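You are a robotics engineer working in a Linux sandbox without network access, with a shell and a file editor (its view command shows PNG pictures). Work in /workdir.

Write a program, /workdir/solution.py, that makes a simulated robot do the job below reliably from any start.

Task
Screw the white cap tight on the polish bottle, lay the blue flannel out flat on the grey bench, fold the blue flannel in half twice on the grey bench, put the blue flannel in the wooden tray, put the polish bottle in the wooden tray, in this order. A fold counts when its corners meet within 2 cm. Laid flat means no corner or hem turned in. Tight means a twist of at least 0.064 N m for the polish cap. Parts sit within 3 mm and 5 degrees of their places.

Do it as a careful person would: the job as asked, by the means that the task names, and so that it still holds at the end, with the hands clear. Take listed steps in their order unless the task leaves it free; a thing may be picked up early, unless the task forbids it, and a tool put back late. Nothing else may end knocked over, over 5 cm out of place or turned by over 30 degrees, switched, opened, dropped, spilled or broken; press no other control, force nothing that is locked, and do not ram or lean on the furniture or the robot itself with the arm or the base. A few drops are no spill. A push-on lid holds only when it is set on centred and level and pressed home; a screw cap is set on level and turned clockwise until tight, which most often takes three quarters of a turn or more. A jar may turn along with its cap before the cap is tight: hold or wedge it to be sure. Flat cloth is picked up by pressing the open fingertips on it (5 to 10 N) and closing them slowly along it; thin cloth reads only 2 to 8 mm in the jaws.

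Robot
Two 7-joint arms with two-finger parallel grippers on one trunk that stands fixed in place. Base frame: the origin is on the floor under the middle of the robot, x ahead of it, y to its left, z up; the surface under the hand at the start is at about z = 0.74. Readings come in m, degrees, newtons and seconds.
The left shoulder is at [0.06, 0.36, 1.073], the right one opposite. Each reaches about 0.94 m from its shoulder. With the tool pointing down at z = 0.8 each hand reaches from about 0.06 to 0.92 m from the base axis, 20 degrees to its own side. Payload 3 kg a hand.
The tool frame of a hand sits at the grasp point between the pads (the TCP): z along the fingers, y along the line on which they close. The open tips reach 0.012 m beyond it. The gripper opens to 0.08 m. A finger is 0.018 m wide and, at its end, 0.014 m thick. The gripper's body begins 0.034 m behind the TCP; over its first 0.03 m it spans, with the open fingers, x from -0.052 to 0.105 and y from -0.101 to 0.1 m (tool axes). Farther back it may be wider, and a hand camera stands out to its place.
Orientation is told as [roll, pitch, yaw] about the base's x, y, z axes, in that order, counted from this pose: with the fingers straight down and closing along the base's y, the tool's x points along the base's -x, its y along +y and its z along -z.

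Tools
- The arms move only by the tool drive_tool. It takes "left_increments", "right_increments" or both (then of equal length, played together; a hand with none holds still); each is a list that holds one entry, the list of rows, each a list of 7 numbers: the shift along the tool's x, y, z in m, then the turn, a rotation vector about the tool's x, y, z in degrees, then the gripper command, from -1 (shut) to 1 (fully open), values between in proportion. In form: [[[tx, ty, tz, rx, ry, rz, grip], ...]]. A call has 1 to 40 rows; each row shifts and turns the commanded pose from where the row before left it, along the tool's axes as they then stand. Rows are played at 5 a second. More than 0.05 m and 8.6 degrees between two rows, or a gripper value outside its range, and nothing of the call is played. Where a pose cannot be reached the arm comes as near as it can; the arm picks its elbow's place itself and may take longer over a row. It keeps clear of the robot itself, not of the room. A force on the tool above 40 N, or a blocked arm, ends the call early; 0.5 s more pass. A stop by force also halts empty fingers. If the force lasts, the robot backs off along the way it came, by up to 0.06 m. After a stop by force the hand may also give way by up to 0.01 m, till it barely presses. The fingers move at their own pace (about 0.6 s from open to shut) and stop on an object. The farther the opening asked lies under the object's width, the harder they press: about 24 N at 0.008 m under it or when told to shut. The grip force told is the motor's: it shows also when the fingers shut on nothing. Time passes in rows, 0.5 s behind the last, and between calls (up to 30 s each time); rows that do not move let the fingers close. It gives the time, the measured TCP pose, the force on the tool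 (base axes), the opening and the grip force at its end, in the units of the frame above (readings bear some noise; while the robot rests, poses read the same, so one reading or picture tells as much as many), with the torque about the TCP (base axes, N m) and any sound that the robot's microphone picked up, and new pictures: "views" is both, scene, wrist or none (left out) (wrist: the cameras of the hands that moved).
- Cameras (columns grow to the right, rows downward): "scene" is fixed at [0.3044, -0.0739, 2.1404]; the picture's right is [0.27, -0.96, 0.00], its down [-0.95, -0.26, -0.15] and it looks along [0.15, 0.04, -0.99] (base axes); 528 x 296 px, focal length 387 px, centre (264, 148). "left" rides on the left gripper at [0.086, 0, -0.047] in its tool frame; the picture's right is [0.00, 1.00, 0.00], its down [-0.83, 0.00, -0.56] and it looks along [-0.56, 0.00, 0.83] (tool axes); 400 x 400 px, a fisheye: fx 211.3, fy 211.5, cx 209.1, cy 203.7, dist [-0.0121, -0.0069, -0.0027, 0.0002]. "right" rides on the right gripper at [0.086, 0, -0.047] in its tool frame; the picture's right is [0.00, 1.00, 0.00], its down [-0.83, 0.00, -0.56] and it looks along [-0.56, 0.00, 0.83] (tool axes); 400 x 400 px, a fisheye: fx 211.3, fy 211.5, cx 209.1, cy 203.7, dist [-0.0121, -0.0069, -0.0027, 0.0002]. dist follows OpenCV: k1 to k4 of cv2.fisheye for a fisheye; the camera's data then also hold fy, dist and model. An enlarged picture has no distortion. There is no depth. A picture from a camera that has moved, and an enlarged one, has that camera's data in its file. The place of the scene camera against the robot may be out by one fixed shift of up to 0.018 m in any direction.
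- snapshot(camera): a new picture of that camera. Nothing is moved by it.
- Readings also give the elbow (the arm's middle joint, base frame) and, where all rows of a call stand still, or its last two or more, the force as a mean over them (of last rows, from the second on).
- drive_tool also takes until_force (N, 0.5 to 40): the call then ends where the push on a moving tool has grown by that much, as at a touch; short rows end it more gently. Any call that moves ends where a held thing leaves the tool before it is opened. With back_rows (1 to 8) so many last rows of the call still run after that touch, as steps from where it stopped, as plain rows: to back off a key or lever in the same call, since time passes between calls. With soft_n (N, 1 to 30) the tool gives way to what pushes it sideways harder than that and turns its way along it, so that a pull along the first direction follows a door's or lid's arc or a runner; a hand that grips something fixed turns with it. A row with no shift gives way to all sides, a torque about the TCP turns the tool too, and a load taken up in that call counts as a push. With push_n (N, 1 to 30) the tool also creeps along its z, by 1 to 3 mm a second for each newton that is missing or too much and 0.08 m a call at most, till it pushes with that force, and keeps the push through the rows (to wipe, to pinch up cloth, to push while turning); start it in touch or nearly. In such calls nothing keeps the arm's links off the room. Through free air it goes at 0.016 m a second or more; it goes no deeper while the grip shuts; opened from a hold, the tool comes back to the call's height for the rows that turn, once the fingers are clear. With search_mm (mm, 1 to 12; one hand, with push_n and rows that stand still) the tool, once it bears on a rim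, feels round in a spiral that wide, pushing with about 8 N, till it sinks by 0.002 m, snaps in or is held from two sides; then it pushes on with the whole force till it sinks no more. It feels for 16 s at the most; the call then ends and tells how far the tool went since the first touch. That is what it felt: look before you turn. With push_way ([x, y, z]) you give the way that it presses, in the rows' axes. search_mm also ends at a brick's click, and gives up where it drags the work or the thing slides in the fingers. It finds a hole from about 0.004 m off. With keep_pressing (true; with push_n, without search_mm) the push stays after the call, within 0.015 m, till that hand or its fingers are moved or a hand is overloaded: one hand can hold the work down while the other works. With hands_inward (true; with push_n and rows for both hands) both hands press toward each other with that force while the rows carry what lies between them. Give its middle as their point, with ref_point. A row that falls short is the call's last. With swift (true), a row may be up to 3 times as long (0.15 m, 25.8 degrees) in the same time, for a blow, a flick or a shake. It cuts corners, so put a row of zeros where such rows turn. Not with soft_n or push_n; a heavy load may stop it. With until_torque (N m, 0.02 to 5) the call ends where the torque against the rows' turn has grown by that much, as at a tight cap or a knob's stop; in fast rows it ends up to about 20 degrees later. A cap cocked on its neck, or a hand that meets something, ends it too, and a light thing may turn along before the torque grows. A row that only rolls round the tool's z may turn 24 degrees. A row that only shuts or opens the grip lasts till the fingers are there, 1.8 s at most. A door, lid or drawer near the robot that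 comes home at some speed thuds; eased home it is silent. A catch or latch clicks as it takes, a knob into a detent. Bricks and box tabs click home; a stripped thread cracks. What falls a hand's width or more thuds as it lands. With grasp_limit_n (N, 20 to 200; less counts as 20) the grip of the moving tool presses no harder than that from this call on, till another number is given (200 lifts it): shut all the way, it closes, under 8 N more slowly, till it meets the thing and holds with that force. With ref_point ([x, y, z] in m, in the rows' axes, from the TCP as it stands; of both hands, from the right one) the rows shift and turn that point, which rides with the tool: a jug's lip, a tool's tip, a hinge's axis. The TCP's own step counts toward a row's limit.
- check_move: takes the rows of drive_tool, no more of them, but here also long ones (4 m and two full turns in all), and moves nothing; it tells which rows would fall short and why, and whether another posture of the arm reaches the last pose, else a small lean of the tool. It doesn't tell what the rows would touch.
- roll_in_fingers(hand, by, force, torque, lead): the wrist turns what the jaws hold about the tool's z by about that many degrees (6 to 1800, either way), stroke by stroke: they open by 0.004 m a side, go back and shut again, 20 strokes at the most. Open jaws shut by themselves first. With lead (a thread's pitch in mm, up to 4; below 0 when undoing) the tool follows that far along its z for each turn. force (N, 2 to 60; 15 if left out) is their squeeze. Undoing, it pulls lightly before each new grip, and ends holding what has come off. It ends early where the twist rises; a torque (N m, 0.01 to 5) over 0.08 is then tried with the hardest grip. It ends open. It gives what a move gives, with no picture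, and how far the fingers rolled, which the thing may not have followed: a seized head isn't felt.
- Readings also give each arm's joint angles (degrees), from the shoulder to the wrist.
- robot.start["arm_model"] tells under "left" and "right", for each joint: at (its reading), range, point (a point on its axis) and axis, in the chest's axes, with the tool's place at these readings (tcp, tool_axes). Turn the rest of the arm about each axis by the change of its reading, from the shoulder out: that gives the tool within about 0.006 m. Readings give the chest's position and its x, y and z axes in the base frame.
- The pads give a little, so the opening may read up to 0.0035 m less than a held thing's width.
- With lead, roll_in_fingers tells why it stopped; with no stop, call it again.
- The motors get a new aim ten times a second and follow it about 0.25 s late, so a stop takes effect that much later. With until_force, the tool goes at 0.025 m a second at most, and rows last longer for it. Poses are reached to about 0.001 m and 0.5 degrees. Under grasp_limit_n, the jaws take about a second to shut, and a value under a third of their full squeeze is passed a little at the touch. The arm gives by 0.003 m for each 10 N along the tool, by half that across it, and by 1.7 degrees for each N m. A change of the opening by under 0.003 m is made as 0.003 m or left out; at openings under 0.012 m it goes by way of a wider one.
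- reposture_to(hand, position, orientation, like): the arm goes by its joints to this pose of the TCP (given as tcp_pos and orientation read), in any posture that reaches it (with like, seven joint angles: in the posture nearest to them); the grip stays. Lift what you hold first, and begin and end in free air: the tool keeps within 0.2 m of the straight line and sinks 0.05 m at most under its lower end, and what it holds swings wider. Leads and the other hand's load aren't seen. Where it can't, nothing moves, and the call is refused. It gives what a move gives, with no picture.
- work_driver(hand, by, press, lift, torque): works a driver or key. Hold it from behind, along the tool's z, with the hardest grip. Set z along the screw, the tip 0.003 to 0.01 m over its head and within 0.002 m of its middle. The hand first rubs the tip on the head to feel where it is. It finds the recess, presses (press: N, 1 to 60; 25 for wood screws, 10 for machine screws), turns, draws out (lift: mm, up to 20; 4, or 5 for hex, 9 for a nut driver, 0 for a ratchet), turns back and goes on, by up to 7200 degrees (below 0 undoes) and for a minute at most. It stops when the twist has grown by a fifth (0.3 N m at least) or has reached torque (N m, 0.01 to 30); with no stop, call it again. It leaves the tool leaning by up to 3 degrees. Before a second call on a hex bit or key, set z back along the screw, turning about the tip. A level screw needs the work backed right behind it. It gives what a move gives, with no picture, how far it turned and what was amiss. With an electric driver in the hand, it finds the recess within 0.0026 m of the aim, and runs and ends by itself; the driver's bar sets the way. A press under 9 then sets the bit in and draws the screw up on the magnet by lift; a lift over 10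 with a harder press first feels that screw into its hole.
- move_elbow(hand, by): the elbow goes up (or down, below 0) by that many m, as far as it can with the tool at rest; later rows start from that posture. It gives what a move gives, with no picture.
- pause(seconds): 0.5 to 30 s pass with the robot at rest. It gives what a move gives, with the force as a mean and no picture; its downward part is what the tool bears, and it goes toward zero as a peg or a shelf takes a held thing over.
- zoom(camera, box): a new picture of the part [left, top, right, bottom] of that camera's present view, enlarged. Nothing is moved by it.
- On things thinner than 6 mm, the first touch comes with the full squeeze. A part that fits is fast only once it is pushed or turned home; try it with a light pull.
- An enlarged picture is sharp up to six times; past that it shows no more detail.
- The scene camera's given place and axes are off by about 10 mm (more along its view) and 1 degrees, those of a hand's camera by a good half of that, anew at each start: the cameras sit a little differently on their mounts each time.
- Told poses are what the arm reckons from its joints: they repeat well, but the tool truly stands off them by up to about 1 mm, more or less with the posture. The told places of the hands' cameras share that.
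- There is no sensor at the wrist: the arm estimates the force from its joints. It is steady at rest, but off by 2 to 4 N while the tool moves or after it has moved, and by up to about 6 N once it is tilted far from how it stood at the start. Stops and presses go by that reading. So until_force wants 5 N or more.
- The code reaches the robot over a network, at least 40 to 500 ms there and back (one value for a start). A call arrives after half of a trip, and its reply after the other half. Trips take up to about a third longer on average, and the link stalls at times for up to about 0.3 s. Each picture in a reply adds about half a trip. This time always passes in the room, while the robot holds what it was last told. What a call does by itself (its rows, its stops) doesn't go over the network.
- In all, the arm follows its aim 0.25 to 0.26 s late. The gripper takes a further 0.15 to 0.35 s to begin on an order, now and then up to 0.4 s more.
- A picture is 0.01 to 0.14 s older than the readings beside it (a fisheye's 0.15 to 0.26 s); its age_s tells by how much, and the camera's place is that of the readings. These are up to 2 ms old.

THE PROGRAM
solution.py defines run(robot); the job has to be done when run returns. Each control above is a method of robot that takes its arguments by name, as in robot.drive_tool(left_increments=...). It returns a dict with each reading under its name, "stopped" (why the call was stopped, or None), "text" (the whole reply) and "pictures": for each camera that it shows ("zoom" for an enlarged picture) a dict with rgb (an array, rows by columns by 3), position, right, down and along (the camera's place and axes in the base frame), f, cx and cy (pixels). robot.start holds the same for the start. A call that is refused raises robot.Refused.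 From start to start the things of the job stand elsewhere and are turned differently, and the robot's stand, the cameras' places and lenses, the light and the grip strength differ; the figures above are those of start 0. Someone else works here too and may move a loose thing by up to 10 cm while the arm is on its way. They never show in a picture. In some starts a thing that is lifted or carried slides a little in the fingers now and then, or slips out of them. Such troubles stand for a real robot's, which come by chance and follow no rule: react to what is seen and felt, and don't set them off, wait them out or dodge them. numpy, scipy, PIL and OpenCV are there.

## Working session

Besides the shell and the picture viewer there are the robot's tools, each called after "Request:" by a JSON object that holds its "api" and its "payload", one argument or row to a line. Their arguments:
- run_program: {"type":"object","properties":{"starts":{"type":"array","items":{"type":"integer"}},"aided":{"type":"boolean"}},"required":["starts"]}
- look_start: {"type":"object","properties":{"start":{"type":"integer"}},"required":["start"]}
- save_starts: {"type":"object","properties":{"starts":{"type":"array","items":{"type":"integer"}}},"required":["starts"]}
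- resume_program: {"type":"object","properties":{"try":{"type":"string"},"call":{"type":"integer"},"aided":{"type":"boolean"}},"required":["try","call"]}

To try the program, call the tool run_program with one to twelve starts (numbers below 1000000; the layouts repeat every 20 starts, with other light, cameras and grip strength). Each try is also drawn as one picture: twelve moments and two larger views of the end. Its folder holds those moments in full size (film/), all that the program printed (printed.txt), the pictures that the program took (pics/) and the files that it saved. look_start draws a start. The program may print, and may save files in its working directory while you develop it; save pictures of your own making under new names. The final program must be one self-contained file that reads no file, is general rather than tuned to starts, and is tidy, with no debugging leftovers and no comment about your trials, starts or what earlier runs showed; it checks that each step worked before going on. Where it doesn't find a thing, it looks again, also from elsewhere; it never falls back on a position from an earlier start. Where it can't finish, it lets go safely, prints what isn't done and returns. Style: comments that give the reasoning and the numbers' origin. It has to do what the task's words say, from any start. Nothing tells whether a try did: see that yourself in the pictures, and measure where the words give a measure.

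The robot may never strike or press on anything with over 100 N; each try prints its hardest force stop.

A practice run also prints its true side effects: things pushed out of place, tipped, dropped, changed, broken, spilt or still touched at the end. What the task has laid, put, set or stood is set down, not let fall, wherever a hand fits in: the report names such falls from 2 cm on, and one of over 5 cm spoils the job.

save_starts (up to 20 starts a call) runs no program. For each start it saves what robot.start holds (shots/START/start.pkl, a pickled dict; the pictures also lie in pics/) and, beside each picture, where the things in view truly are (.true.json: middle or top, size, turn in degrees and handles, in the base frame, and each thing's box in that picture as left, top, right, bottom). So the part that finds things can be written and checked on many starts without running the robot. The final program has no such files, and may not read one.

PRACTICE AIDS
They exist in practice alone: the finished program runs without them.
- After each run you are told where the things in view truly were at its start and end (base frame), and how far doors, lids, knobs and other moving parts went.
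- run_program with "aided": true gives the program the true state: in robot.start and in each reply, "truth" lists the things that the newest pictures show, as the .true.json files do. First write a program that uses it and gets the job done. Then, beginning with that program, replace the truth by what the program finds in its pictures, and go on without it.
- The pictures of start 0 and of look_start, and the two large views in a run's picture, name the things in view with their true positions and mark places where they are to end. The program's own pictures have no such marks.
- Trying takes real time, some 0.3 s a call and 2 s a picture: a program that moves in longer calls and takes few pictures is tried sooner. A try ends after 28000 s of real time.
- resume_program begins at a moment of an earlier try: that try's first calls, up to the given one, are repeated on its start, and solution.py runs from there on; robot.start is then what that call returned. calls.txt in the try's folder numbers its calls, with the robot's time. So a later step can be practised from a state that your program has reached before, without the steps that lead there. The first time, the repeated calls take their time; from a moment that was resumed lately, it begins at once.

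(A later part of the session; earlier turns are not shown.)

```bash
cd /workdir && sed -n 1,280p src/d_cloth.py
```

```text
# ---------------------------------------------------------------- the flannel

SHORT, LONG = 0.314, 0.392      # the flannel's sides
INSET = 0.029                   # from a corner's tip to the middle of a pinch: both fingertips lie on the cloth
SPAN = 0.034                    # opening for that pinch
HELD = 0.0015                   # two plies read 0.002 or more, empty jaws 0.001 or less


class Hold:
    """A pinched corner: `twist` is the hand's yaw less the bearing of the corner's bisector."""

    def __init__(self, twist, span):
        self.twist, self.span = twist, span


class Flannel:
    def __init__(self, arms, eyes, site):
        self.arms, self.eyes, self.site = arms, eyes, site
        self.middle, self.radius = np.array([site.front + 0.23, site.left - 0.2]), 0.2

    def look(self, yaw=None, aside=0.0):
        """The flannel's outline, seen by the right hand from above."""
        for _ in range(4):
            self.picture = picture = self.eyes.survey(RIGHT, self.middle, self.radius, yaw, aside)
            white = self.eyes.white[RIGHT]
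            rough = flannel_outline(Plan([picture], self.middle, 0.4, grain=0.002), white)
            if rough is None:
                raise Failed("the flannel is not to be seen")
            middle, radius = cv2.minEnclosingCircle(rough.astype("f4"))
            whole = open_view(picture, on_bench(middle + (rough - middle) * 1.06)).all()
            self.middle, self.radius = np.array(middle), radius + 0.02
            if whole:
                break
        sharp = self.eyes.enlarged(RIGHT, picture, self.middle, self.radius)
        self.plan = Plan([picture, sharp], self.middle, self.radius + 0.02)
        outline = flannel_outline(self.plan, white)
        keep('look', self.plan.rgb.astype('u1'), self.plan.origin, outline)  # DEV
        return outline

    def close_look(self, hand, xy, z=BENCH + 0.002):
        """The outline round a place in the hand's present picture."""
        plan = Plan([self.eyes.picture(hand)], xy, 0.1, z)
        outline = flannel_outline(plan, self.eyes.white[hand])
        keep('near', plan.rgb.astype('u1'), plan.origin, outline)  # DEV
        if outline is None:
            raise Failed("the flannel is not where it was")
        return outline

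    def corner_near(self, hand, tip, within=0.06):
        near = [c for c in holds_on(self.close_look(hand, tip), tip) if np.linalg.norm(c.tip - tip) < within]
        return min(near, key=lambda c: c.flaw + np.linalg.norm(c.tip - tip) / 0.015, default=None)

    def press(self, hand, q, lowest=BENCH + TIPS - 0.004):
        """Sets the fingertips down on what lies under pose q."""
        arms = self.arms
        start = max(q[2], lowest + 0.014)
        arms.must({hand: [moved(q, z=start + 0.02), moved(q, z=start)]})
        arms.go({hand: [moved(q, z=lowest)]}, step=0.002, until_force=5)

    def stroke(self, hand, by, opening, push):
        """Opens or shuts the jaws slowly while the tips press on the cloth and the hand moves `by`."""
        here, before = self.arms.pose[hand], self.arms.opening[hand]
        count = max(4, int(abs(opening - before) / 0.004))
        path = [(moved(here, by * k / count), before + (opening - before) * k / count) for k in range(count + 1)]
        return self.arms.go({hand: [None] + path}, push_n=push)

    def pinch(self, hand, tip, way, twist, inset=INSET, span=SPAN):
        """Pinches up the cloth at a corner. The hand moves inward by half the opening as it
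        shuts, so that the rest of the cloth stays where it is. True if the jaws hold it."""
        arms = self.arms
        q = pose(tip + inset * way, 0.76, twist + bearing(way))
        q[3] = arms.pose[hand][3] + wrap(q[3] - arms.pose[hand][3])
        arms.must({hand: [(moved(q, z=0.82), span)]})
        self.press(hand, q)
        self.stroke(hand, way * span / 2, 0.0, 7)
        return arms.go({hand: [moved(arms.pose[hand], up=0.025)]}) and arms.width[hand] > HELD

    def way_over(self, hand, corner, twist):
        yaw = min((bearing(corner.way) + twist + k for k in (-360, 0, 360)),
                  key=lambda y: abs(SIDE[hand] * (y - bearing(outward(hand, corner.tip))) + 45))
        above = pose(corner.tip + INSET * corner.way, HOVER, yaw)
        here = self.arms.pose[hand]
        return [(moved(here, z=max(here[2], HOVER)), SPAN), moved(above, z=max(HOVER, min(here[2], 0.95))), above]

    def take(self, hand, corner, twists):
        """Tries to pinch a corner with each hand yaw in turn, looking closely before each try."""
        for twist in twists:
            path = self.way_over(hand, corner, twist)
            if not self.arms.can({hand: path}):
                continue
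            self.arms.must({hand: path}, look=True)
            corner = self.corner_near(hand, corner.tip)
            if corner is None:
                return None
            print('take', hand, twist, _r(corner.tip), _r(corner.way), corner.flaw); cloth()  # DEV
            if self.pinch(hand, corner.tip, corner.way, twist):
                return Hold(twist, SPAN)
        return None

    def unpinch(self, hand, way, span):
        """Sets a pinch down and undoes it: the opening fingertips spread the cloth out again."""
        arms = self.arms
        # coming down inward turns the dangling tip outward, so that it isn't tucked under
        here = moved(arms.pose[hand], way * 0.02, z=BENCH + TIPS + 0.004)
        arms.must({hand: [here]}, step=0.005)
        arms.go({hand: [moved(here, z=BENCH + TIPS - 0.004)]}, step=0.002, until_force=5)
        self.stroke(hand, -way * (span / 2 + 0.026), span, 5)
        arms.must({hand: [moved(arms.pose[hand], up=0.04)]})

    def check_held(self):
        if min(self.arms.width.values()) < HELD:
            raise Failed("the flannel is not in both hands")

    def let_go(self):
        """Lowers whatever part of the flannel is still held onto the middle of its place, and opens."""
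        arms, site = self.arms, self.site
        holding = [h for h in HANDS if arms.opening[h] < 0.002 and arms.width[h] > HELD]
        for hand in HANDS:
            if hand not in holding:
                arms.go({hand: [(moved(arms.pose[hand], up=0.02), 0.04)]})
                self.arms.park(hand)
        if any(arms.pose[h][2] > 0.8 for h in holding):
            middle = np.mean([arms.pose[h][:2] for h in holding], 0)
            by = np.array([site.front + 0.2, site.left - 0.15]) - middle
            by *= next((k for k in (1, 0.75, 0.5, 0.25) if all(
                reaching(h, moved(arms.pose[h], k * by, z=0.79, lean=(0, 0)), 25) is not None for h in holding)), 0)
            arms.go({h: [moved(arms.pose[h], 0.6 * by), moved(arms.pose[h], by, z=0.79)] for h in holding}, step=0.03)
            self.middle, self.radius = middle + by, 0.3
        if holding:
            arms.go({h: [(None, 0.04)] * 3 + [moved(arms.pose[h], z=CLEAR)] for h in holding})

    def push_aside(self):
        """Slides the heap away from the tray, to lay bare what its edge covers."""
        sheet = Sheet(self.look())
        self.slide(sheet, np.array([sheet.middle[0], max(sheet.middle[1] - 0.08, self.site.left - 0.32)]), 0)

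    def choose_pair(self, outline, tried):
        """Two places with a short hem between them, for the left and the right hand."""
        holds = holds_on(outline, SHOULDER[LEFT][:2])
        if area(outline) > 0.7 * SHORT * LONG:
            sheet = Sheet(outline)
            return [min(holds, key=lambda c: np.linalg.norm(c.tip - sheet.corners[k])) for k in (0, 3)]

        def cost(pair):
            a, b = pair
            chord, askew = np.linalg.norm(a.tip - b.tip), abs(wrap(bearing(b.tip - a.tip) + 90))
            between = (a.index - b.index) % len(outline) * 0.001
            # one free hem runs straight and is about as long as the short side
            hem = min(behind + 8 * (1 - chord / length) + max(0, 0.26 - length, length - 0.33) / 0.05
                      for length, behind in ((between, 0), (len(outline) * 0.001 - between, 2)))
            failed = sum(np.linalg.norm(c.tip - tip) < 0.02 for c in pair for tip in tried)
            return (a.flaw + b.flaw + askew / 90 + hem + np.linalg.norm(a.tip - SHOULDER[LEFT][:2]) / 0.05
                    + 2 * failed + 100 * (askew > 115) + 1000 * max(0, 0.15 - chord))

        return min(((a, b) for a in holds for b in holds if a.index != b.index), key=cost)

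    def bring_near(self, corner):
        """The right hand drags a corner to where the left one reaches it."""
        site = self.site
        hold = self.take(RIGHT, corner, (90, 0))
        if hold:
            here = self.arms.pose[RIGHT]
            goal = np.array([site.front + 0.09, site.left - 0.04])
            goal = here[:2] + unit(goal - here[:2]) * min(np.linalg.norm(goal - here[:2]),
                                                          np.linalg.norm(here[:2] - SHOULDER[LEFT][:2]) - 0.72)
            self.arms.must({RIGHT: [moved(here, z=0.79), pose(goal, 0.79, here[3])]}, step=0.03)
            self.unpinch(RIGHT, heading(here[3] - hold.twist), hold.span)

    def hang_and_lay(self, a, b):
        arms, site = self.arms, self.site
        holds = {RIGHT: self.take(RIGHT, b, (0, -90))}
        if not holds[RIGHT]:
            return
        here = arms.pose[RIGHT]
        twists = (-90, 0) if holds[RIGHT].twist == 0 else (0, -90)
        aside = unit(unit(b.tip - a.tip) + [0, -1.5])
        for shift in (0, 0.04, 0.04, 0.04):
            here = moved(here, shift * aside)
            arms.must({RIGHT: [moved(here, z=0.80, lean=-30 * aside)]}, step=0.025)
            path = self.way_over(LEFT, a, twists[0])
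            if arms.can({LEFT: path + [moved(path[-1], 0.03 * a.way, z=0.76)]}):
                break
        holds[LEFT] = self.take(LEFT, a, twists)
        if not holds[LEFT]:
            self.arms.park(LEFT)
            arms.must({RIGHT: [moved(here, z=0.78)]})
            self.unpinch(RIGHT, heading(here[3] - holds[RIGHT].twist), SPAN)
            return
        # Up and round until the hands stand side by side, leaning apart so that the arms keep clear.
        start = {h: arms.pose[h] for h in HANDS}
        middle, gap = (start[LEFT] + start[RIGHT])[:2] / 2, (start[LEFT] - start[RIGHT])[:2]
        yaw = {h: -135 * SIDE[h] + holds[h].twist for h in HANDS}
        hang = np.array([max(site.front - 0.02, 0.25), site.left - SHORT / 2])
        paths = {h: [] for h in HANDS}
        for share, z, lean in [(0, 0.82, 15), (0.15, 0.95, 22), (0.55, 1.08, 22), (1, 1.13, 10)]:
            across = heading(bearing(gap) + min(1, 1.6 * share) * wrap(90 - bearing(gap)))
            apart = np.linalg.norm(gap) + share * max(0, 0.23 - np.linalg.norm(gap))
            for h in HANDS:
                paths[h].append(pose(middle + share * (hang - middle) + SIDE[h] * across * apart / 2, z,
                                     start[h][3] + share * (yaw[h] - start[h][3]),
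                                     -SIDE[h] * unit(across + [0, 1.5]) * (lean if share or h == LEFT else 28)))
        arms.must(paths, step=0.035)
        arms.go({RIGHT: [moved(arms.pose[RIGHT], (0, arms.pose[LEFT][1] - 0.37 - arms.pose[RIGHT][1]))]},
                step=0.004, until_force=6)
        self.check_held()
        apart = arms.pose[LEFT][1] - arms.pose[RIGHT][1] - 0.004
        depth = LONG if apart < 0.295 else SHORT
        print('apart', apart, arms.width)  # DEV
        y = {LEFT: site.left - 0.035, RIGHT: site.left - 0.035 - apart}
        end = site.front + 0.02 + depth - 0.035
        while reaching(LEFT, pose((end + 0.015, y[LEFT]), 0.755, 0), 17) is None:
            end -= 0.005
        x = hang[0]
        way = [(x, BENCH + depth - 0.03), (x, BENCH + depth - 0.14), (x + 0.08, BENCH + depth - 0.21),
               (end - 0.04, 0.788), (end, 0.777)]
        # close to the trunk the fingers point back, or the elbows would have to fold too far
        paths = {h: [pose((x, y[h]), z, yaw[h], (-np.clip((0.35 - x) * 220, 0, 22), 0)) for x, z in way]
                 for h in HANDS}
        lean = reaching(LEFT, pose((end + 0.015, y[LEFT]), 0.755, 0), 17)[4:]
        paths[LEFT][-2:] = [moved(q, lean=lean) for q in paths[LEFT][-2:]]
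        arms.must(paths, step=0.03)
        for hand in HANDS:
            self.unpinch(hand, heading(-135 * SIDE[hand]), holds[hand].span)
        self.middle, self.radius = np.array([end - depth / 2 + 0.03, (y[LEFT] + y[RIGHT]) / 2]), 0.27

    def rub(self, hand, start, end):
        """Drags the top ply from one place to another under the shut fingertips."""
        arms = self.arms
        yaw = fitting_yaw(hand, start, bearing(outward(hand, start)), 0)
        leans = [reaching(hand, pose(xy, BENCH + TIPS, yaw), 25) for xy in (start, end)]
        if any(lean is None for lean in leans):
            raise Failed("a corner of the flannel is out of reach")
        q = pose(start, 0.768, yaw, max((r[4:] for r in leans), key=np.linalg.norm))
        arms.must({hand: [(moved(arms.pose[hand], z=max(arms.pose[hand][2], CLEAR)), 0.0), moved(q, z=CLEAR)]})
        self.press(hand, q)
        arms.go({hand: [None, moved(arms.pose[hand], end - start)]}, step=0.005, push_n=5)
        arms.must({hand: [moved(arms.pose[hand], z=HOVER)]}, look=True)

    def draw_out(self, sheet):
        """Pulls out a wrinkle by the corner whose two sides fall shortest."""
        sides = np.roll(sheet.corners, -1, 0) - sheet.corners
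        missing = np.maximum([SHORT, LONG, SHORT, LONG] - np.linalg.norm(sides, axis=1), 0)
        stretched = sides * (missing / np.linalg.norm(sides, axis=1))[:, None]
        pulls = np.roll(stretched, 1, 0) - stretched
        k = 2 + np.linalg.norm(pulls[2:], axis=1).argmax()
        start = sheet.corners[k] + (0.016 + sheet.gaps[k]) * unit(sheet.middle - sheet.corners[k])
        self.rub(RIGHT, start, start + 1.2 * pulls[k])

    def draw_on(self, sheet, by):
        """Slides the flannel farther onto the bench under the open fingertips, at its far hem."""
        arms = self.arms
        start = sheet.corners[2:].mean(0) - 0.022 * sheet.ahead
        q = pose(start, 0.768, 0)
        lean = reaching(RIGHT, moved(q, (by, 0), z=BENCH + TIPS), way=np.array([1.0, 0]))[4:]
        arms.must({RIGHT: [(moved(q, z=CLEAR, lean=lean), 0.08)]}, turn=8.4)
        self.press(RIGHT, moved(q, lean=lean))
        arms.go({RIGHT: [None, moved(arms.pose[RIGHT], (by, 0))]}, step=0.008, push_n=7)
        arms.must({RIGHT: [moved(arms.pose[RIGHT], z=HOVER)]})

    def spread(self, tries=8):
        """Lays the flannel flat with its long sides pointing away. Returns it as a Sheet."""
        mended, tried, laid = 0, [], False
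        for _ in range(tries):
            outline = self.look()
            cloth('look')  # DEV
            sheet = Sheet(outline)
            print('# sheet', _r([sheet.length, sheet.width, sheet.dent]), _r(sheet.gaps), _r(sheet.points, 0), _r(sheet.corners))  # DEV
            # a corner that has only slid inward keeps its point; one that is turned in is cut off straight
            tucked = np.any((sheet.gaps > 0.011) & (sheet.points > 148)) or sheet.gaps.max() > 0.03
            slack = np.array([LONG - sheet.length, SHORT - sheet.width])
            whole = not tucked and -0.012 < slack.min() and slack.max() < 0.035 and sheet.dent < 0.015
            short_of = self.site.front + 0.015 + LONG - sheet.corners[2:, 0].min()
            try:
                if laid and short_of > 0.008 and abs(slack[1]) < 0.02 and sheet.length > 0.17:
                    laid = False
                    self.draw_on(sheet, short_of + 0.005)
                elif whole and slack.max() < 0.01 and sheet.dent < 0.01:
                    return sheet
```

```bash
cd /workdir && sed -n 281,530p src/d_cloth.py
```

```text
                elif whole and mended < 2:
                    mended += 1
                    self.draw_out(sheet)
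                else:
                    a, b = self.choose_pair(outline, tried)
                    mended, laid = 0, in_reach(LEFT, pose(a.tip + (INSET + SPAN / 2) * a.way, 0.752, 0))
                    if laid:
                        tried += [a.tip, b.tip]
                        self.hang_and_lay(a, b)
                    else:
                        self.bring_near(a)
            except Failed as trouble:
                print('# trouble', trouble)  # DEV
                self.let_go()
        raise Failed("the flannel is not laid flat")

    # ------------------------------------------------------------ folding

    def measure(self, sheet):
        """Two more looks, one from beside the last and one turned round, tell how the camera
        is tilted and turned on its mount, and so the corners' places to about a millimetre."""
        yaw = self.arms.pose[RIGHT][3]
        views = [(self.picture, sheet.corners)]
        to_body = np.sign(heading(yaw + 90) @ (SHOULDER[RIGHT][:2] + [0.45, 0] - sheet.middle))
        turned = yaw + 180 * np.sign(bearing(outward(RIGHT, sheet.middle)) + 45 - yaw)
        for yaw, aside in ((yaw, 0.17 * to_body), (turned, 0)):
            corners = Sheet(self.look(yaw, aside)).corners
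            views.append((self.picture, corners))
        error, corners, misfit = fit_mount(self.eyes.pads[RIGHT], views)
        C = cloth('flat')[:, :2]; C = C[np.argsort([(bearing(p - C.mean(0)) - 90) % 360 for p in C])]  # DEV
        keep('views', self.eyes.pads[RIGHT], views)  # DEV
        print('# mount', _r(1000 * error, 1), round(misfit, 1), _r(1000 * (corners - C), 0))  # DEV
        self.eyes.error[RIGHT] = error
        sheet.place(corners)

    def carry(self, stages, step):
        """Takes both hands through the stages, and checks that they still hold the flannel."""
        paths = {h: [reaching(h, stage[h]) for stage in stages] for h in HANDS}
        if any(q is None for path in paths.values() for q in path):
            raise Failed("the fold is out of reach")
        self.arms.must({h: [kept_over(q, 0.004 + (RIM if h == LEFT else BENCH)) for q in path]
                        for h, path in paths.items()}, step=step, turn=6, look=True)
        cloth('carry')  # DEV
        self.check_held()

    def gather(self, grasp, span):
        """Sets the hands' fingertips down, and shuts them slowly while they press on the cloth."""
        arms = self.arms
        arms.must({h: [(moved(grasp[h], up=0.04), span), moved(grasp[h], up=0.013)] for h in grasp})
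        for hand in grasp:
            arms.go({hand: [moved(grasp[hand], up=-0.004)]}, step=0.002, until_force=5)
        for _ in range(3):
            before = min(arms.opening[h] for h in grasp)
            shutting = [(None, width) for width in np.linspace(before, 0, 2 + int(before / 0.005))]
            if arms.go({h: [None] + shutting + [None] * 2 for h in grasp}, push_n=7):
                break
        cloth('swept')  # DEV

    def fold_once(self, sheet):
        """Pinches up the middle line at both hems, lifts it till the halves hang together, and
        draws them onto the bench over its front edge, which combs both plies taut."""
        arms, site = self.arms, self.site
        near_left, near_right, far_right, far_left = sheet.corners
        ends = {LEFT: near_left + unit(far_left - near_left) * LONG / 2,
                RIGHT: near_right + unit(far_right - near_right) * LONG / 2}
        left = unit(ends[LEFT] - ends[RIGHT])
        grasp = {h: pose(ends[h] - SIDE[h] * left * 0.016, BENCH + TIPS, bearing(left) - 180 * (h == LEFT))
                 for h in HANDS}
        grasp[LEFT] = reaching(LEFT, grasp[LEFT], 21, -left)
        if grasp[LEFT] is None:
            raise Failed("the flannel lies out of the left hand's reach")
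        arms.must({h: [(moved(grasp[h], z=0.95), 0.052), moved(grasp[h], z=0.80)] for h in HANDS}, turn=8.4)
        self.gather(grasp, 0.052)
        start = dict(arms.pose)
        apart = np.linalg.norm((start[LEFT] - start[RIGHT])[:2])
        y = {LEFT: site.left - 0.03, RIGHT: site.left - 0.03 - apart}
        top, hang, end = BENCH + LONG / 2 + 0.03, max(site.front - 0.025, 0.24), site.front + LONG / 2 + 0.01
        self.carry([{h: moved(start[h], z=0.775) for h in HANDS}], 0.025)
        self.carry([{h: moved(start[h], z=top) for h in HANDS}]
                   + [{h: pose((x, y[h]), z, -90 * SIDE[h]) for h in HANDS} for x, z in [
            (start[LEFT][0], top), ((start[LEFT][0] + hang) / 2, top), (hang, top), (hang, V['zhang']),
            (site.front + 0.02, V['zedge']), (site.front + 0.08, V['zdrag']), (end, V['zdrag'])]], 0.02)
        arms.must({h: [(None, 0.03)] * 3 + [moved(arms.pose[h], z=CLEAR)] for h in HANDS})
        self.middle, self.radius = np.array([end - LONG / 4, y[LEFT] - apart / 2]), 0.21

    def slide(self, sheet, middle, turn):
        """Slides and turns the folded flannel under the open fingertips: the plies grip each
        other better than the bench, so they move as one."""
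        arms, site = self.arms, self.site
        # the fingertips stand apart along the longer side, with the wrist in the middle of its range
        easiest = bearing(outward(RIGHT, sheet.middle)) + 45 - turn / 2
        yaw = easiest + wrap(2 * (bearing(sheet.ahead) + 90 * (sheet.length > sheet.width) - easiest)) / 2
        if not (yaw_fits(RIGHT, sheet.middle, yaw) and yaw_fits(RIGHT, middle, yaw + turn)):
            yaw = easiest
        q = pose(sheet.middle, 0.77, yaw)
        arms.must({RIGHT: [(moved(arms.pose[RIGHT], z=max(arms.pose[RIGHT][2], CLEAR)), 0.08), moved(q, z=CLEAR)]}, turn=8.4)
        self.press(RIGHT, q)
        here = arms.pose[RIGHT]
        # it turns where its corners stay clear of the tray and on the bench
        radius = np.hypot(sheet.length, sheet.width) / 2
        free = np.array([max(here[0], site.front + radius), min(here[1], site.left - radius)])
        path = [pose(free, here[2], yaw), pose(free, here[2], yaw + turn)] if abs(turn) > 20 else []
        arms.go({RIGHT: [None] + path + [pose(middle, here[2], yaw + turn)]}, step=0.01, turn=5, push_n=4)
        arms.must({RIGHT: [moved(arms.pose[RIGHT], z=CLEAR)]})
        self.middle = middle

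    def square_corner(self, hand, guess, a, b):
        """Where two edges meet in the hand's picture; a and b point inward along them."""
        outline = self.close_look(hand, guess, BENCH + 0.003)
        near = outline[np.linalg.norm(outline - guess, axis=1) < 0.09]
        if len(near) == 0:
            raise Failed("a corner of the flannel is not to be seen")
        inside = near[(near @ (a + b)).argmin()] + 0.03 * (a + b)
        return edge_along(outline, inside, -a) + edge_along(outline, inside, -b) - inside

    def fold_again(self, sheet):
        """Sweeps up the near end of both plies and lays it on the far end. `spine` is the hand
        on the side of the first fold; it leans aside, as the hands are only 0.14 m apart."""
        arms, spine, ahead, left = self.arms, self.spine, sheet.ahead, sheet.left
        corners, targets = dict(zip(HANDS, sheet.corners[:2])), dict(zip(HANDS, sheet.corners[:1:-1]))
        span, over = V['span'], V['over']
        inset = {h: V['sinset'] if h == spine else V['inset'] for h in HANDS}
        lean = {h: V['slean'] if h == spine else V['clean'] for h in HANDS}

        def at(hand, xy, z, pitch=0):
            return pose(xy, z, bearing(left) - 180 * (hand == LEFT), -SIDE[hand] * lean[hand] * left + pitch * ahead)

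        def over_corner(hand, z):
            return at(hand, corners[hand] + (over + span / 2) * ahead - SIDE[hand] * inset[hand] * left, z, V['tilt'])

        for hand in (RIGHT, LEFT):
            here, above = arms.pose[hand], over_corner(hand, 0.84)
            arms.must({hand: [(moved(here, z=max(here[2], CLEAR)), span), moved(above, 0.05 * SIDE[hand] * left, z=0.9),
                              above]}, turn=8.4, look=True)
            corners[hand] = self.square_corner(hand, corners[hand], ahead, -SIDE[hand] * left)
        self.gather({h: over_corner(h, BENCH + TIPS) for h in HANDS}, span)
        print('# swept', _r(corners[RIGHT]), _r(corners[LEFT]), arms.width)  # DEV
        start, held = dict(arms.pose), span + over
        apart = (start[LEFT] - start[RIGHT])[:2] @ left
        # The far end is drawn nearer till the left hand can reach it.
        drawn = 0.0
        while drawn < 0.12 and reaching(LEFT, at(LEFT, targets[LEFT] - (drawn + span / 2 + 0.01) * ahead, 0.77), 12) is None:
            drawn += 0.005
        radius = SHORT / 2 - held

        def height(angle):
            return max(V['zrel'], BENCH + TIPS + 0.9 * radius * np.sin(angle))

        self.carry([{h: at(h, start[h][:2] + (radius * (1 - np.cos(a)) - back) * ahead, height(a)) for h in HANDS}
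                    for back, a in zip([0] + [drawn] * 4, np.radians([0, 0, 30, 60, 90]))], 0.02)
        targets = {h: targets[h] - (drawn + span / 2) * ahead for h in HANDS}
        free = OTHER[spine]
        for angles in ([70, 45], [25, 0]):
            targets = {h: self.square_corner(h, targets[h], -ahead, -SIDE[h] * left) for h in HANDS}
            left = unit(targets[LEFT] - targets[RIGHT])
            ahead = -leftward(left)
            print('# target', _r(targets[RIGHT]), _r(targets[LEFT]))  # DEV
            end = {free: targets[free] - SIDE[free] * (inset[free] + V['inward']) * left}
            end[spine] = end[free] + SIDE[spine] * apart * left
            self.carry([{h: at(h, end[h] - (held + V['short'] + radius * (1 - np.cos(a))) * ahead, height(a),
                               -V['pitch'] * np.cos(a)) for h in HANDS} for a in np.radians(angles)], 0.015)
        here = dict(arms.pose)
        arms.must({h: [(None, 0.08)] * 4 for h in HANDS}, look=True)
        cloth('opened')  # DEV
        if V['wipe']:
            arms.must({h: [moved(here[h], -0.01 * ahead, z=V['wipe']), moved(here[h], (0.04 + held + 0.015) * ahead, z=V['wipe'])]
                       for h in HANDS}, step=0.008, look=True)
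            cloth('wiped')  # DEV
        arms.must({h: [moved(arms.pose[h], z=CLEAR)] for h in HANDS})
        self.middle, self.radius = (targets[LEFT] + targets[RIGHT]) / 2 - SHORT / 4 * ahead, 0.15

    def turn_for_second_fold(self, sheet):
        """Turns the strip so that the end where its lower ply stands out is the near one.
        Returns it with the hand on the side of its fold."""
        site = self.site
        middle = np.array([max(site.front + 0.015, 0.345) + SHORT / 2, site.left - 0.015 - LONG / 4])
        self.slide(sheet, middle, wrap(90 * SIDE[self.spine] - bearing(sheet.ahead)))

    def measures(self, sheet, *sides):
        """Whether the sheet is a clean rectangle with these sides."""
        off = np.sort([sheet.length, sheet.width]) - np.sort(sides)
        return np.all((-0.016 < off) & (off < 0.014)) and sheet.gaps.max() < 0.02 and sheet.dent < 0.015

    def attempt(self, step, sheet, before, after):
        """Does a step, and again while it has left the flannel as it was. Returns the new Sheet."""
        for _ in range(3):
            try:
                step(sheet)
            except Failed as trouble:
                print('# trouble', trouble)  # DEV
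                self.let_go()
            sheet = Sheet(self.look())
            cloth(step.__name__)  # DEV
            print('# sheet', _r([sheet.length, sheet.width, sheet.dent]), _r(sheet.gaps), _r(sheet.corners))  # DEV
            if self.measures(sheet, *after):
                return sheet
            if not self.measures(sheet, *before):
                break
        raise Failed("a fold of the flannel has not come out even")

    def fold(self, sheet):
        """Folds the flat flannel twice. Returns it as a Sheet."""
        self.measure(sheet)
        corners = sheet.corners
        self.spine = LEFT if (corners[0] + corners[3] - corners[1] - corners[2]) @ sheet.ahead > 0 else RIGHT
        print('# skew', unit(corners[0] + corners[3] - corners[1] - corners[2]) @ sheet.ahead)  # DEV
        flat, once, twice = (LONG, SHORT), (LONG / 2, SHORT), (LONG / 2, SHORT / 2)
        sheet = self.attempt(self.fold_once, sheet, flat, once)
        sheet = self.attempt(self.turn_for_second_fold, sheet, once, once)
        return self.attempt(self.fold_again, sheet, once, twice)

    # ------------------------------------------------------------ into the tray

    def into_tray(self, sheet):
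        """Draws the folded flannel over the tray's rim by its last fold, into the tray's near end."""
        arms, site = self.arms, self.site
        site.look_at_tray()
        tray, room = site.tray, TRAY / 2 - 0.005
        along = -(room[0] - LONG / 4 - 0.018)
        self.slide(sheet, tray.at(along, -TRAY[1] / 2 - 0.045 - SHORT / 4), wrap(bearing(tray.across) - bearing(-sheet.ahead)))
        sheet = Sheet(self.look())
        cloth('slid')  # DEV
        span, left = V['tspan'], sheet.left
        edge = edge_along(sheet.outline, sheet.middle, left)
        end = tray.at(along, room[1] - 0.025 - span)
        hand = RIGHT if in_reach(RIGHT, pose(edge, BENCH + TIPS, 0)) and reaching(RIGHT, pose(end, 0.77, 0), 12) is not None else LEFT
        arms.park(OTHER[hand])
        # One fingertip stands on the cloth; the other, tilted down onto the bench, sweeps the fold up.
        above = pose(edge - (span / 2 - 0.006) * left, 0.82, bearing(sheet.ahead), -5 * left)
        arms.must({hand: [(moved(above, z=0.93), span), above]}, turn=8.4, look=True)
        seen = edge_along(self.close_look(hand, edge, BENCH + 0.008), sheet.middle, left)
        print('# transfer', hand, _r(seen - edge))  # DEV
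        self.gather({hand: moved(above, seen - edge, z=BENCH + TIPS + 0.003)}, span)
        arms.must({hand: [moved(arms.pose[hand], up=0.02, lean=(0, 0))]}, look=True)
        cloth('scoop')  # DEV
        here, end = arms.pose[hand], pose(end, 0.77, bearing(tray.along))
        way = (end - here)[:2]
        arms.must({hand: [moved(here, 0.08 * way, z=0.812), moved(end, -0.55 * way, z=0.812),
                          moved(end, -0.3 * way, z=0.785), end]}, step=0.012, look=True)
        cloth('down')  # DEV
        # The rear finger stays put as the jaws open, so that the fold tips forward.
        arms.must({hand: [(moved(end, tray.across * 0.02 * k), 0.036 * k) for k in (0.25, 0.5, 0.75, 1)] + [None] * 2
                   + [moved(end, tray.across * 0.02, z=CLEAR)]}, step=0.02)
        self.middle, self.radius = tray.at(along, 0), 0.15
        outline = flannel_outline(Plan([self.eyes.survey(hand, self.middle, self.radius, 0)], self.middle, 0.3, FLOOR + 0.005),
                                  self.eyes.white[hand])
        cloth('tray')  # DEV
        print('# outside', tray.outside(outline).max())  # DEV
        return outline
```

```bash
cd /workdir && cat src/a_motion.py src/c_eyes.py
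```

```text
import cv2
import numpy as np
from scipy.ndimage import gaussian_filter1d
from scipy.optimize import least_squares
from scipy.spatial.transform import Rotation

LEFT, RIGHT = HANDS = ("left", "right")
SIDE = {LEFT: 1, RIGHT: -1}
OTHER = {LEFT: RIGHT, RIGHT: LEFT}
SHOULDER = {h: np.array([0.06, 0.36 * SIDE[h], 1.073]) for h in HANDS}
BENCH = 0.74            # height of the bench top
TIPS = 0.012            # the fingertips reach this far beyond the TCP
CLEAR = 0.88            # TCP height at which the tips pass over all loose things
PARK = {LEFT: (0.38, 0.42), RIGHT: (0.40, -0.55)}       # where a hand is out of the other's way


class Failed(Exception):
    """A step could not be done; the text says which."""


class Blocked(Failed):
    """A move ended early."""


# ---------------------------------------------------------------- geometry

def unit(v):
    return np.asarray(v, float) / np.linalg.norm(v)


def bearing(v):
    return float(np.degrees(np.arctan2(v[1], v[0])))


def heading(angle):
    return np.array([np.cos(np.radians(angle)), np.sin(np.radians(angle))])


def leftward(v):
    return np.array([-v[1], v[0]])


def wrap(angle):
    return (angle + 180) % 360 - 180


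def pose(xy, z, yaw, lean=(0, 0)):
    """A hand's pose: TCP, yaw (not wrapped, so it tells the way the wrist is wound) and
    lean (level direction in which the fingers point, times their angle from straight down)."""
    return np.array([xy[0], xy[1], z, yaw, lean[0], lean[1]], float)


def moved(q, by=(0, 0), up=0.0, z=None, yaw=None, lean=None):
    return pose(q[:2] + by, q[2] + up if z is None else z,
                q[3] if yaw is None else yaw, q[4:] if lean is None else lean)


def tool_axes(q):
    turn = (Rotation.from_rotvec([q[5], -q[4], 0], degrees=True)
            * Rotation.from_euler("z", q[3], degrees=True))
    return turn.as_matrix() @ np.diag([-1.0, 1.0, -1.0])


def outward(hand, xy):
    return unit(np.asarray(xy)[:2] - SHOULDER[hand][:2])


def yaw_fits(hand, xy, yaw, margin=12):
    """The last joint turns from -209 to 119 degrees, counted from the arm's direction."""
    return -209 + margin <= SIDE[hand] * (yaw - bearing(outward(hand, xy))) <= 119 - margin


def stretch(hand, q):
    """From the shoulder to the wrist's middle, which by the arm model lies 0.21 m behind
    the TCP and 0.088 m beside the tool's axis."""
    axis = tool_axes(q)[:, 2]
    arm = q[:3] - 0.21 * axis - SHOULDER[hand]
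    along = arm @ axis
    return np.hypot(along, np.linalg.norm(arm - along * axis) - 0.088)


def in_reach(hand, q, spare=0.008):
    """The elbow's range lets the wrist be 0.213 to 0.719 m from the shoulder."""
    return 0.213 + 2 * spare <= stretch(hand, q) <= 0.719 - spare


def reaching(hand, q, most=45, way=None):
    """The pose, leaned just so far that the arm reaches it; None if `most` degrees won't do."""
    if way is None:
        way = outward(hand, q) * (1 if stretch(hand, q) > 0.4 else -1)
    for angle in range(most + 1):
        leaned = moved(q, lean=q[4:] + angle * way)
        if in_reach(hand, leaned):
            return leaned
    return None


def kept_over(q, height):
    """The pose, raised so far that the gripper's body and camera stay above this height."""
    corners = np.array([[x, y, z] for x, side, z in ((-0.052, 0.03, -0.034), (-0.032, 0.1, -0.034),
                                                     (0.032, 0.1, -0.034), (0.11, 0.02, -0.04))
                        for y in (-side, side)])
    return moved(q, z=max(q[2], height - (corners @ tool_axes(q)[2]).min()))


def handier(*places):
    """The hand with the most reach to spare at these places on the bench."""
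    return max(HANDS, key=lambda h: min(0.253 - abs(stretch(h, pose(xy, 0.8, 0)) - 0.466) for xy in places))


def fitting_yaw(hand, xy, yaw, near):
    """The yaw, give or take whole turns, that the wrist can take and that is nearest to `near`."""
    fits = [y for y in wrap(yaw) + np.array([-360, 0, 360]) if yaw_fits(hand, xy, y)]
    return min(fits, key=lambda y: abs(y - near), default=None)


# ---------------------------------------------------------------- motion

class Arms:
    """Drives the hands through way points: a pose, (pose, opening) or (None, opening).
    A pose that is too far or too near for the arm is leaned into its reach."""

    def __init__(self, robot):
        self.robot = robot
        self.pose, self.width = {}, {}
        self.note(robot.start)
        self.opening = {h: 0.0 if robot.start[h + "_grasp_force"] > 3 else min(0.08, self.width[h])
                        for h in HANDS}

    def note(self, reply):
        self.reply = reply
        for hand in HANDS:
            if hand + "_tcp_pos" not in reply:
                continue
            tcp = np.array(reply[hand + "_tcp_pos"])
            turn = Rotation.from_euler("xyz", reply[hand + "_orientation"], degrees=True)
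            fingers = turn.apply([0, 0, -1.0])
            level = max(np.hypot(*fingers[:2]), 1e-9)
            lean = fingers[:2] / level * np.degrees(np.arctan2(level, -fingers[2]))
            upright = Rotation.from_rotvec([lean[1], -lean[0], 0], degrees=True).inv() * turn
            wound = bearing(outward(hand, tcp)) + SIDE[hand] * reply[hand + "_joint angles"][6]
            yaw = wound + wrap(upright.as_rotvec(degrees=True)[2] - wound)
            self.pose[hand] = pose(tcp, tcp[2], yaw, lean)
            self.width[hand] = reply[hand + "_width"]
        return reply

    def rows(self, paths, step, turn):
        here = {h: self.pose[h] for h in paths}
        opening = dict(self.opening)
        rows = {h: [] for h in paths}
        for k in range(max(map(len, paths.values()))):
            way = {}
            for hand, path in paths.items():
                point = path[min(k, len(path) - 1)]
                goal, width = point if isinstance(point, tuple) else (point, None)
                leaned = None if goal is None else reaching(hand, goal)
                way[hand] = np.zeros(6) if goal is None else (goal if leaned is None else leaned) - here[hand]
                opening[hand] = opening[hand] if width is None else width
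            count = int(np.ceil(max(1, *(max(np.linalg.norm(w[:3]) / step, np.linalg.norm(w[3:]) / turn)
                                         for w in way.values()))))
            for hand in paths:
                for _ in range(count):
                    axes = tool_axes(here[hand])
                    here[hand] = here[hand] + way[hand] / count
                    spin = Rotation.from_matrix(axes.T @ tool_axes(here[hand])).as_rotvec(degrees=True)
                    shift = axes.T @ way[hand][:3] / count
                    rows[hand].append([float(v) for v in (*shift, *spin, opening[hand] / 0.04 - 1)])
        return rows

    def can(self, paths):
        """Whether the arms reach the whole way without meeting each other or the trunk."""
        rows = self.rows(paths, 0.1, 20)
        reply = self.robot.check_move(**{h + "_increments": [r[:40]] for h, r in rows.items()})
        return "short" not in reply["text"]

    def go(self, paths, step=0.045, turn=7.5, look=False, **options):
        """True if the way was gone to its end."""
        rows = self.rows(paths, step, turn)
        if look:
            # a still row lets the arm settle, as the picture is older than the readings
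            rows = {h: r + [[0.0] * 6 + r[-1][6:]] for h, r in rows.items()}
        count = len(next(iter(rows.values())))
        for first in range(0, count, 40):
            part = {h + "_increments": [r[first:first + 40]] for h, r in rows.items()}
            if look and first + 40 >= count:
                part["views"] = "wrist"
            try:
                reply = self.note(self.robot.drive_tool(**part, **options))
            except self.robot.Refused as refusal:
                raise Blocked(f"a move was refused: {refusal}")
            for hand in paths:
                self.opening[hand] = (rows[hand][first:first + 40][-1][6] + 1) * 0.04
            if reply["stopped"] or "out of reach" in reply["text"]:
                return False
        return True

    def must(self, paths, **options):
        if not self.go(paths, **options):
            raise Blocked(self.reply["stopped"] or "a pose was out of reach")

    def park(self, hand):
        here = self.pose[hand]
        yaw = here[3] if yaw_fits(hand, PARK[hand], here[3], 25) else 0
        if np.linalg.norm(here[:2] - PARK[hand]) > 0.02:
            self.must({hand: [moved(here, z=max(here[2], CLEAR + 0.05)), pose(PARK[hand], 1.0, yaw)]}, turn=8.4)

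# ---------------------------------------------------------------- looking

SURVEY = 1.115          # TCP height from which a hand's camera takes in the whole flannel
HOVER = 0.86            # TCP height for a last look at a corner; the heap is up to 0.08 high


class Eyes:
    def __init__(self, arms):
        self.arms = arms
        self.error = {h: np.zeros(6) for h in HANDS}
        self.pads, self.white = dict.fromkeys(HANDS), {}

    def corrected(self, hand, picture):
        return remounted(dict(picture, tool=tool_axes(self.arms.pose[hand])), self.error[hand])

    def picture(self, hand):
        """The picture that came with the last move, or a new one."""
        reply = self.arms.reply
        if hand not in reply.get("pictures", {}):
            reply = self.arms.robot.snapshot(camera=hand)
        return self.corrected(hand, reply["pictures"][hand])

    def enlarged(self, hand, picture, middle, radius, z=BENCH):
        ring = [[*(np.asarray(middle)[:2] + radius * heading(a)), z] for a in range(0, 360, 30)]
        pixels = project(picture, ring)
        size = int(np.clip(np.ptp(pixels, axis=0).max(), 66, 300))
        left, top = np.clip((pixels.min(0) + pixels.max(0) - size) / 2, 0, 400 - size).astype(int).tolist()
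        reply = self.arms.robot.zoom(camera=hand, box=[left, top, left + size, top + size])
        return self.corrected(hand, reply["pictures"]["zoom"])

    def calibrate(self):
        """Finds each camera's true place and the bench's colour in it. Returns the last pictures."""
        taken = {h: [] for h in HANDS}
        # low enough for the pads to stand against the bench, and turned so that the background changes
        for x, y, z, yaw in [(0.44, 0.27, 0.97, 0), (0.40, 0.20, 0.95, -10), (0.42, 0.22, 0.95, 25),
                             (0.60, 0.30, 0.96, 35), (0.56, 0.20, 0.97, 5), (0.44, 0.20, 1.10, 0),
                             (0.62, 0.22, 0.95, 20), (0.38, 0.30, 0.95, 45), (0.44, 0.20, 1.10, 0)]:
            self.arms.must({h: [(pose((x, SIDE[h] * y - 0.05), z, -SIDE[h] * yaw), 0.08)] for h in HANDS},
                           look=True)
            for hand in HANDS:
                taken[hand].append(self.picture(hand))
                pads = z > 1 and not self.pads[hand] and find_pads(taken[hand], self.arms.pose[hand][:3])
                if pads:
                    error, _, misfit = fit_mount(pads)
                    if misfit < 11:
                        self.pads[hand], self.error[hand] = pads, error
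            if all(self.pads.values()):
                break
        pictures = {h: self.picture(h) for h in HANDS}
        for hand in HANDS:
            plan = Plan([pictures[hand]], (0.65, -0.15), (0.2, 0.35), grain=0.003)
            tint = plan.tint(0)[plan.seen]
            white = np.median(tint, 0)
            for width in (0.25, 0.15, 0.08):
                white = np.median(tint[np.abs(tint - white).max(1) < width], 0)
            self.white[hand] = white
        return pictures

    def survey(self, hand, middle, radius, yaw=None, aside=0.0, height=SURVEY):
        """Takes the hand's camera over a place. Returns its picture."""
        arms = self.arms
        arms.park(OTHER[hand])
        yaw = arms.pose[hand][3] if yaw is None else yaw
        while not yaw_fits(hand, middle, yaw, 30):
            yaw -= np.sign(yaw - bearing(outward(hand, middle))) * 10
        # the camera rides 0.086 m behind the TCP and sees 20 degrees behind itself
        behind = max(0.06, radius - 0.35 * (height - BENCH))
        goal = pose(middle + heading(yaw) * (0.086 - behind) + heading(yaw + 90) * aside, height, yaw)
        goal[0] = max(goal[0], 0.32)        # clear of the trunk
        while not in_reach(hand, goal):
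            goal = moved(goal, 0.01 * outward(hand, goal) * (-1 if stretch(hand, goal) > 0.4 else 1))
        arms.must({hand: [moved(arms.pose[hand], z=max(CLEAR, arms.pose[hand][2])), goal]}, turn=8.4, look=True)
        return self.picture(hand)


class Site:
    """The bench's `front` edge and the tray. The flannel is worked on to the right of y = `left`."""

    def __init__(self, eyes):
        self.eyes = eyes
        self.pictures = eyes.calibrate()
        self.front = np.mean([front_edge(self.pictures[h], eyes.white[h]) for h in HANDS])
        trays = [find_tray(self.pictures[h], eyes.white[h]) for h in HANDS]
        self.tray = next(filter(None, trays), Tray((self.front + 0.3, 0), 0))
        self.look_at_tray()

    def look_at_tray(self):
        for shift in ((0, 0), (-0.05, 0.15), (-0.05, -0.15), (0, 0.3)):
            middle = self.tray.middle + shift
            hand = handier(middle)
            tray = find_tray(self.eyes.survey(hand, middle, 0.2, 0), self.eyes.white[hand])
            if tray:
                self.tray, self.left = tray, tray.right - 0.02
                return
        raise Failed("the tray is not to be seen")
```

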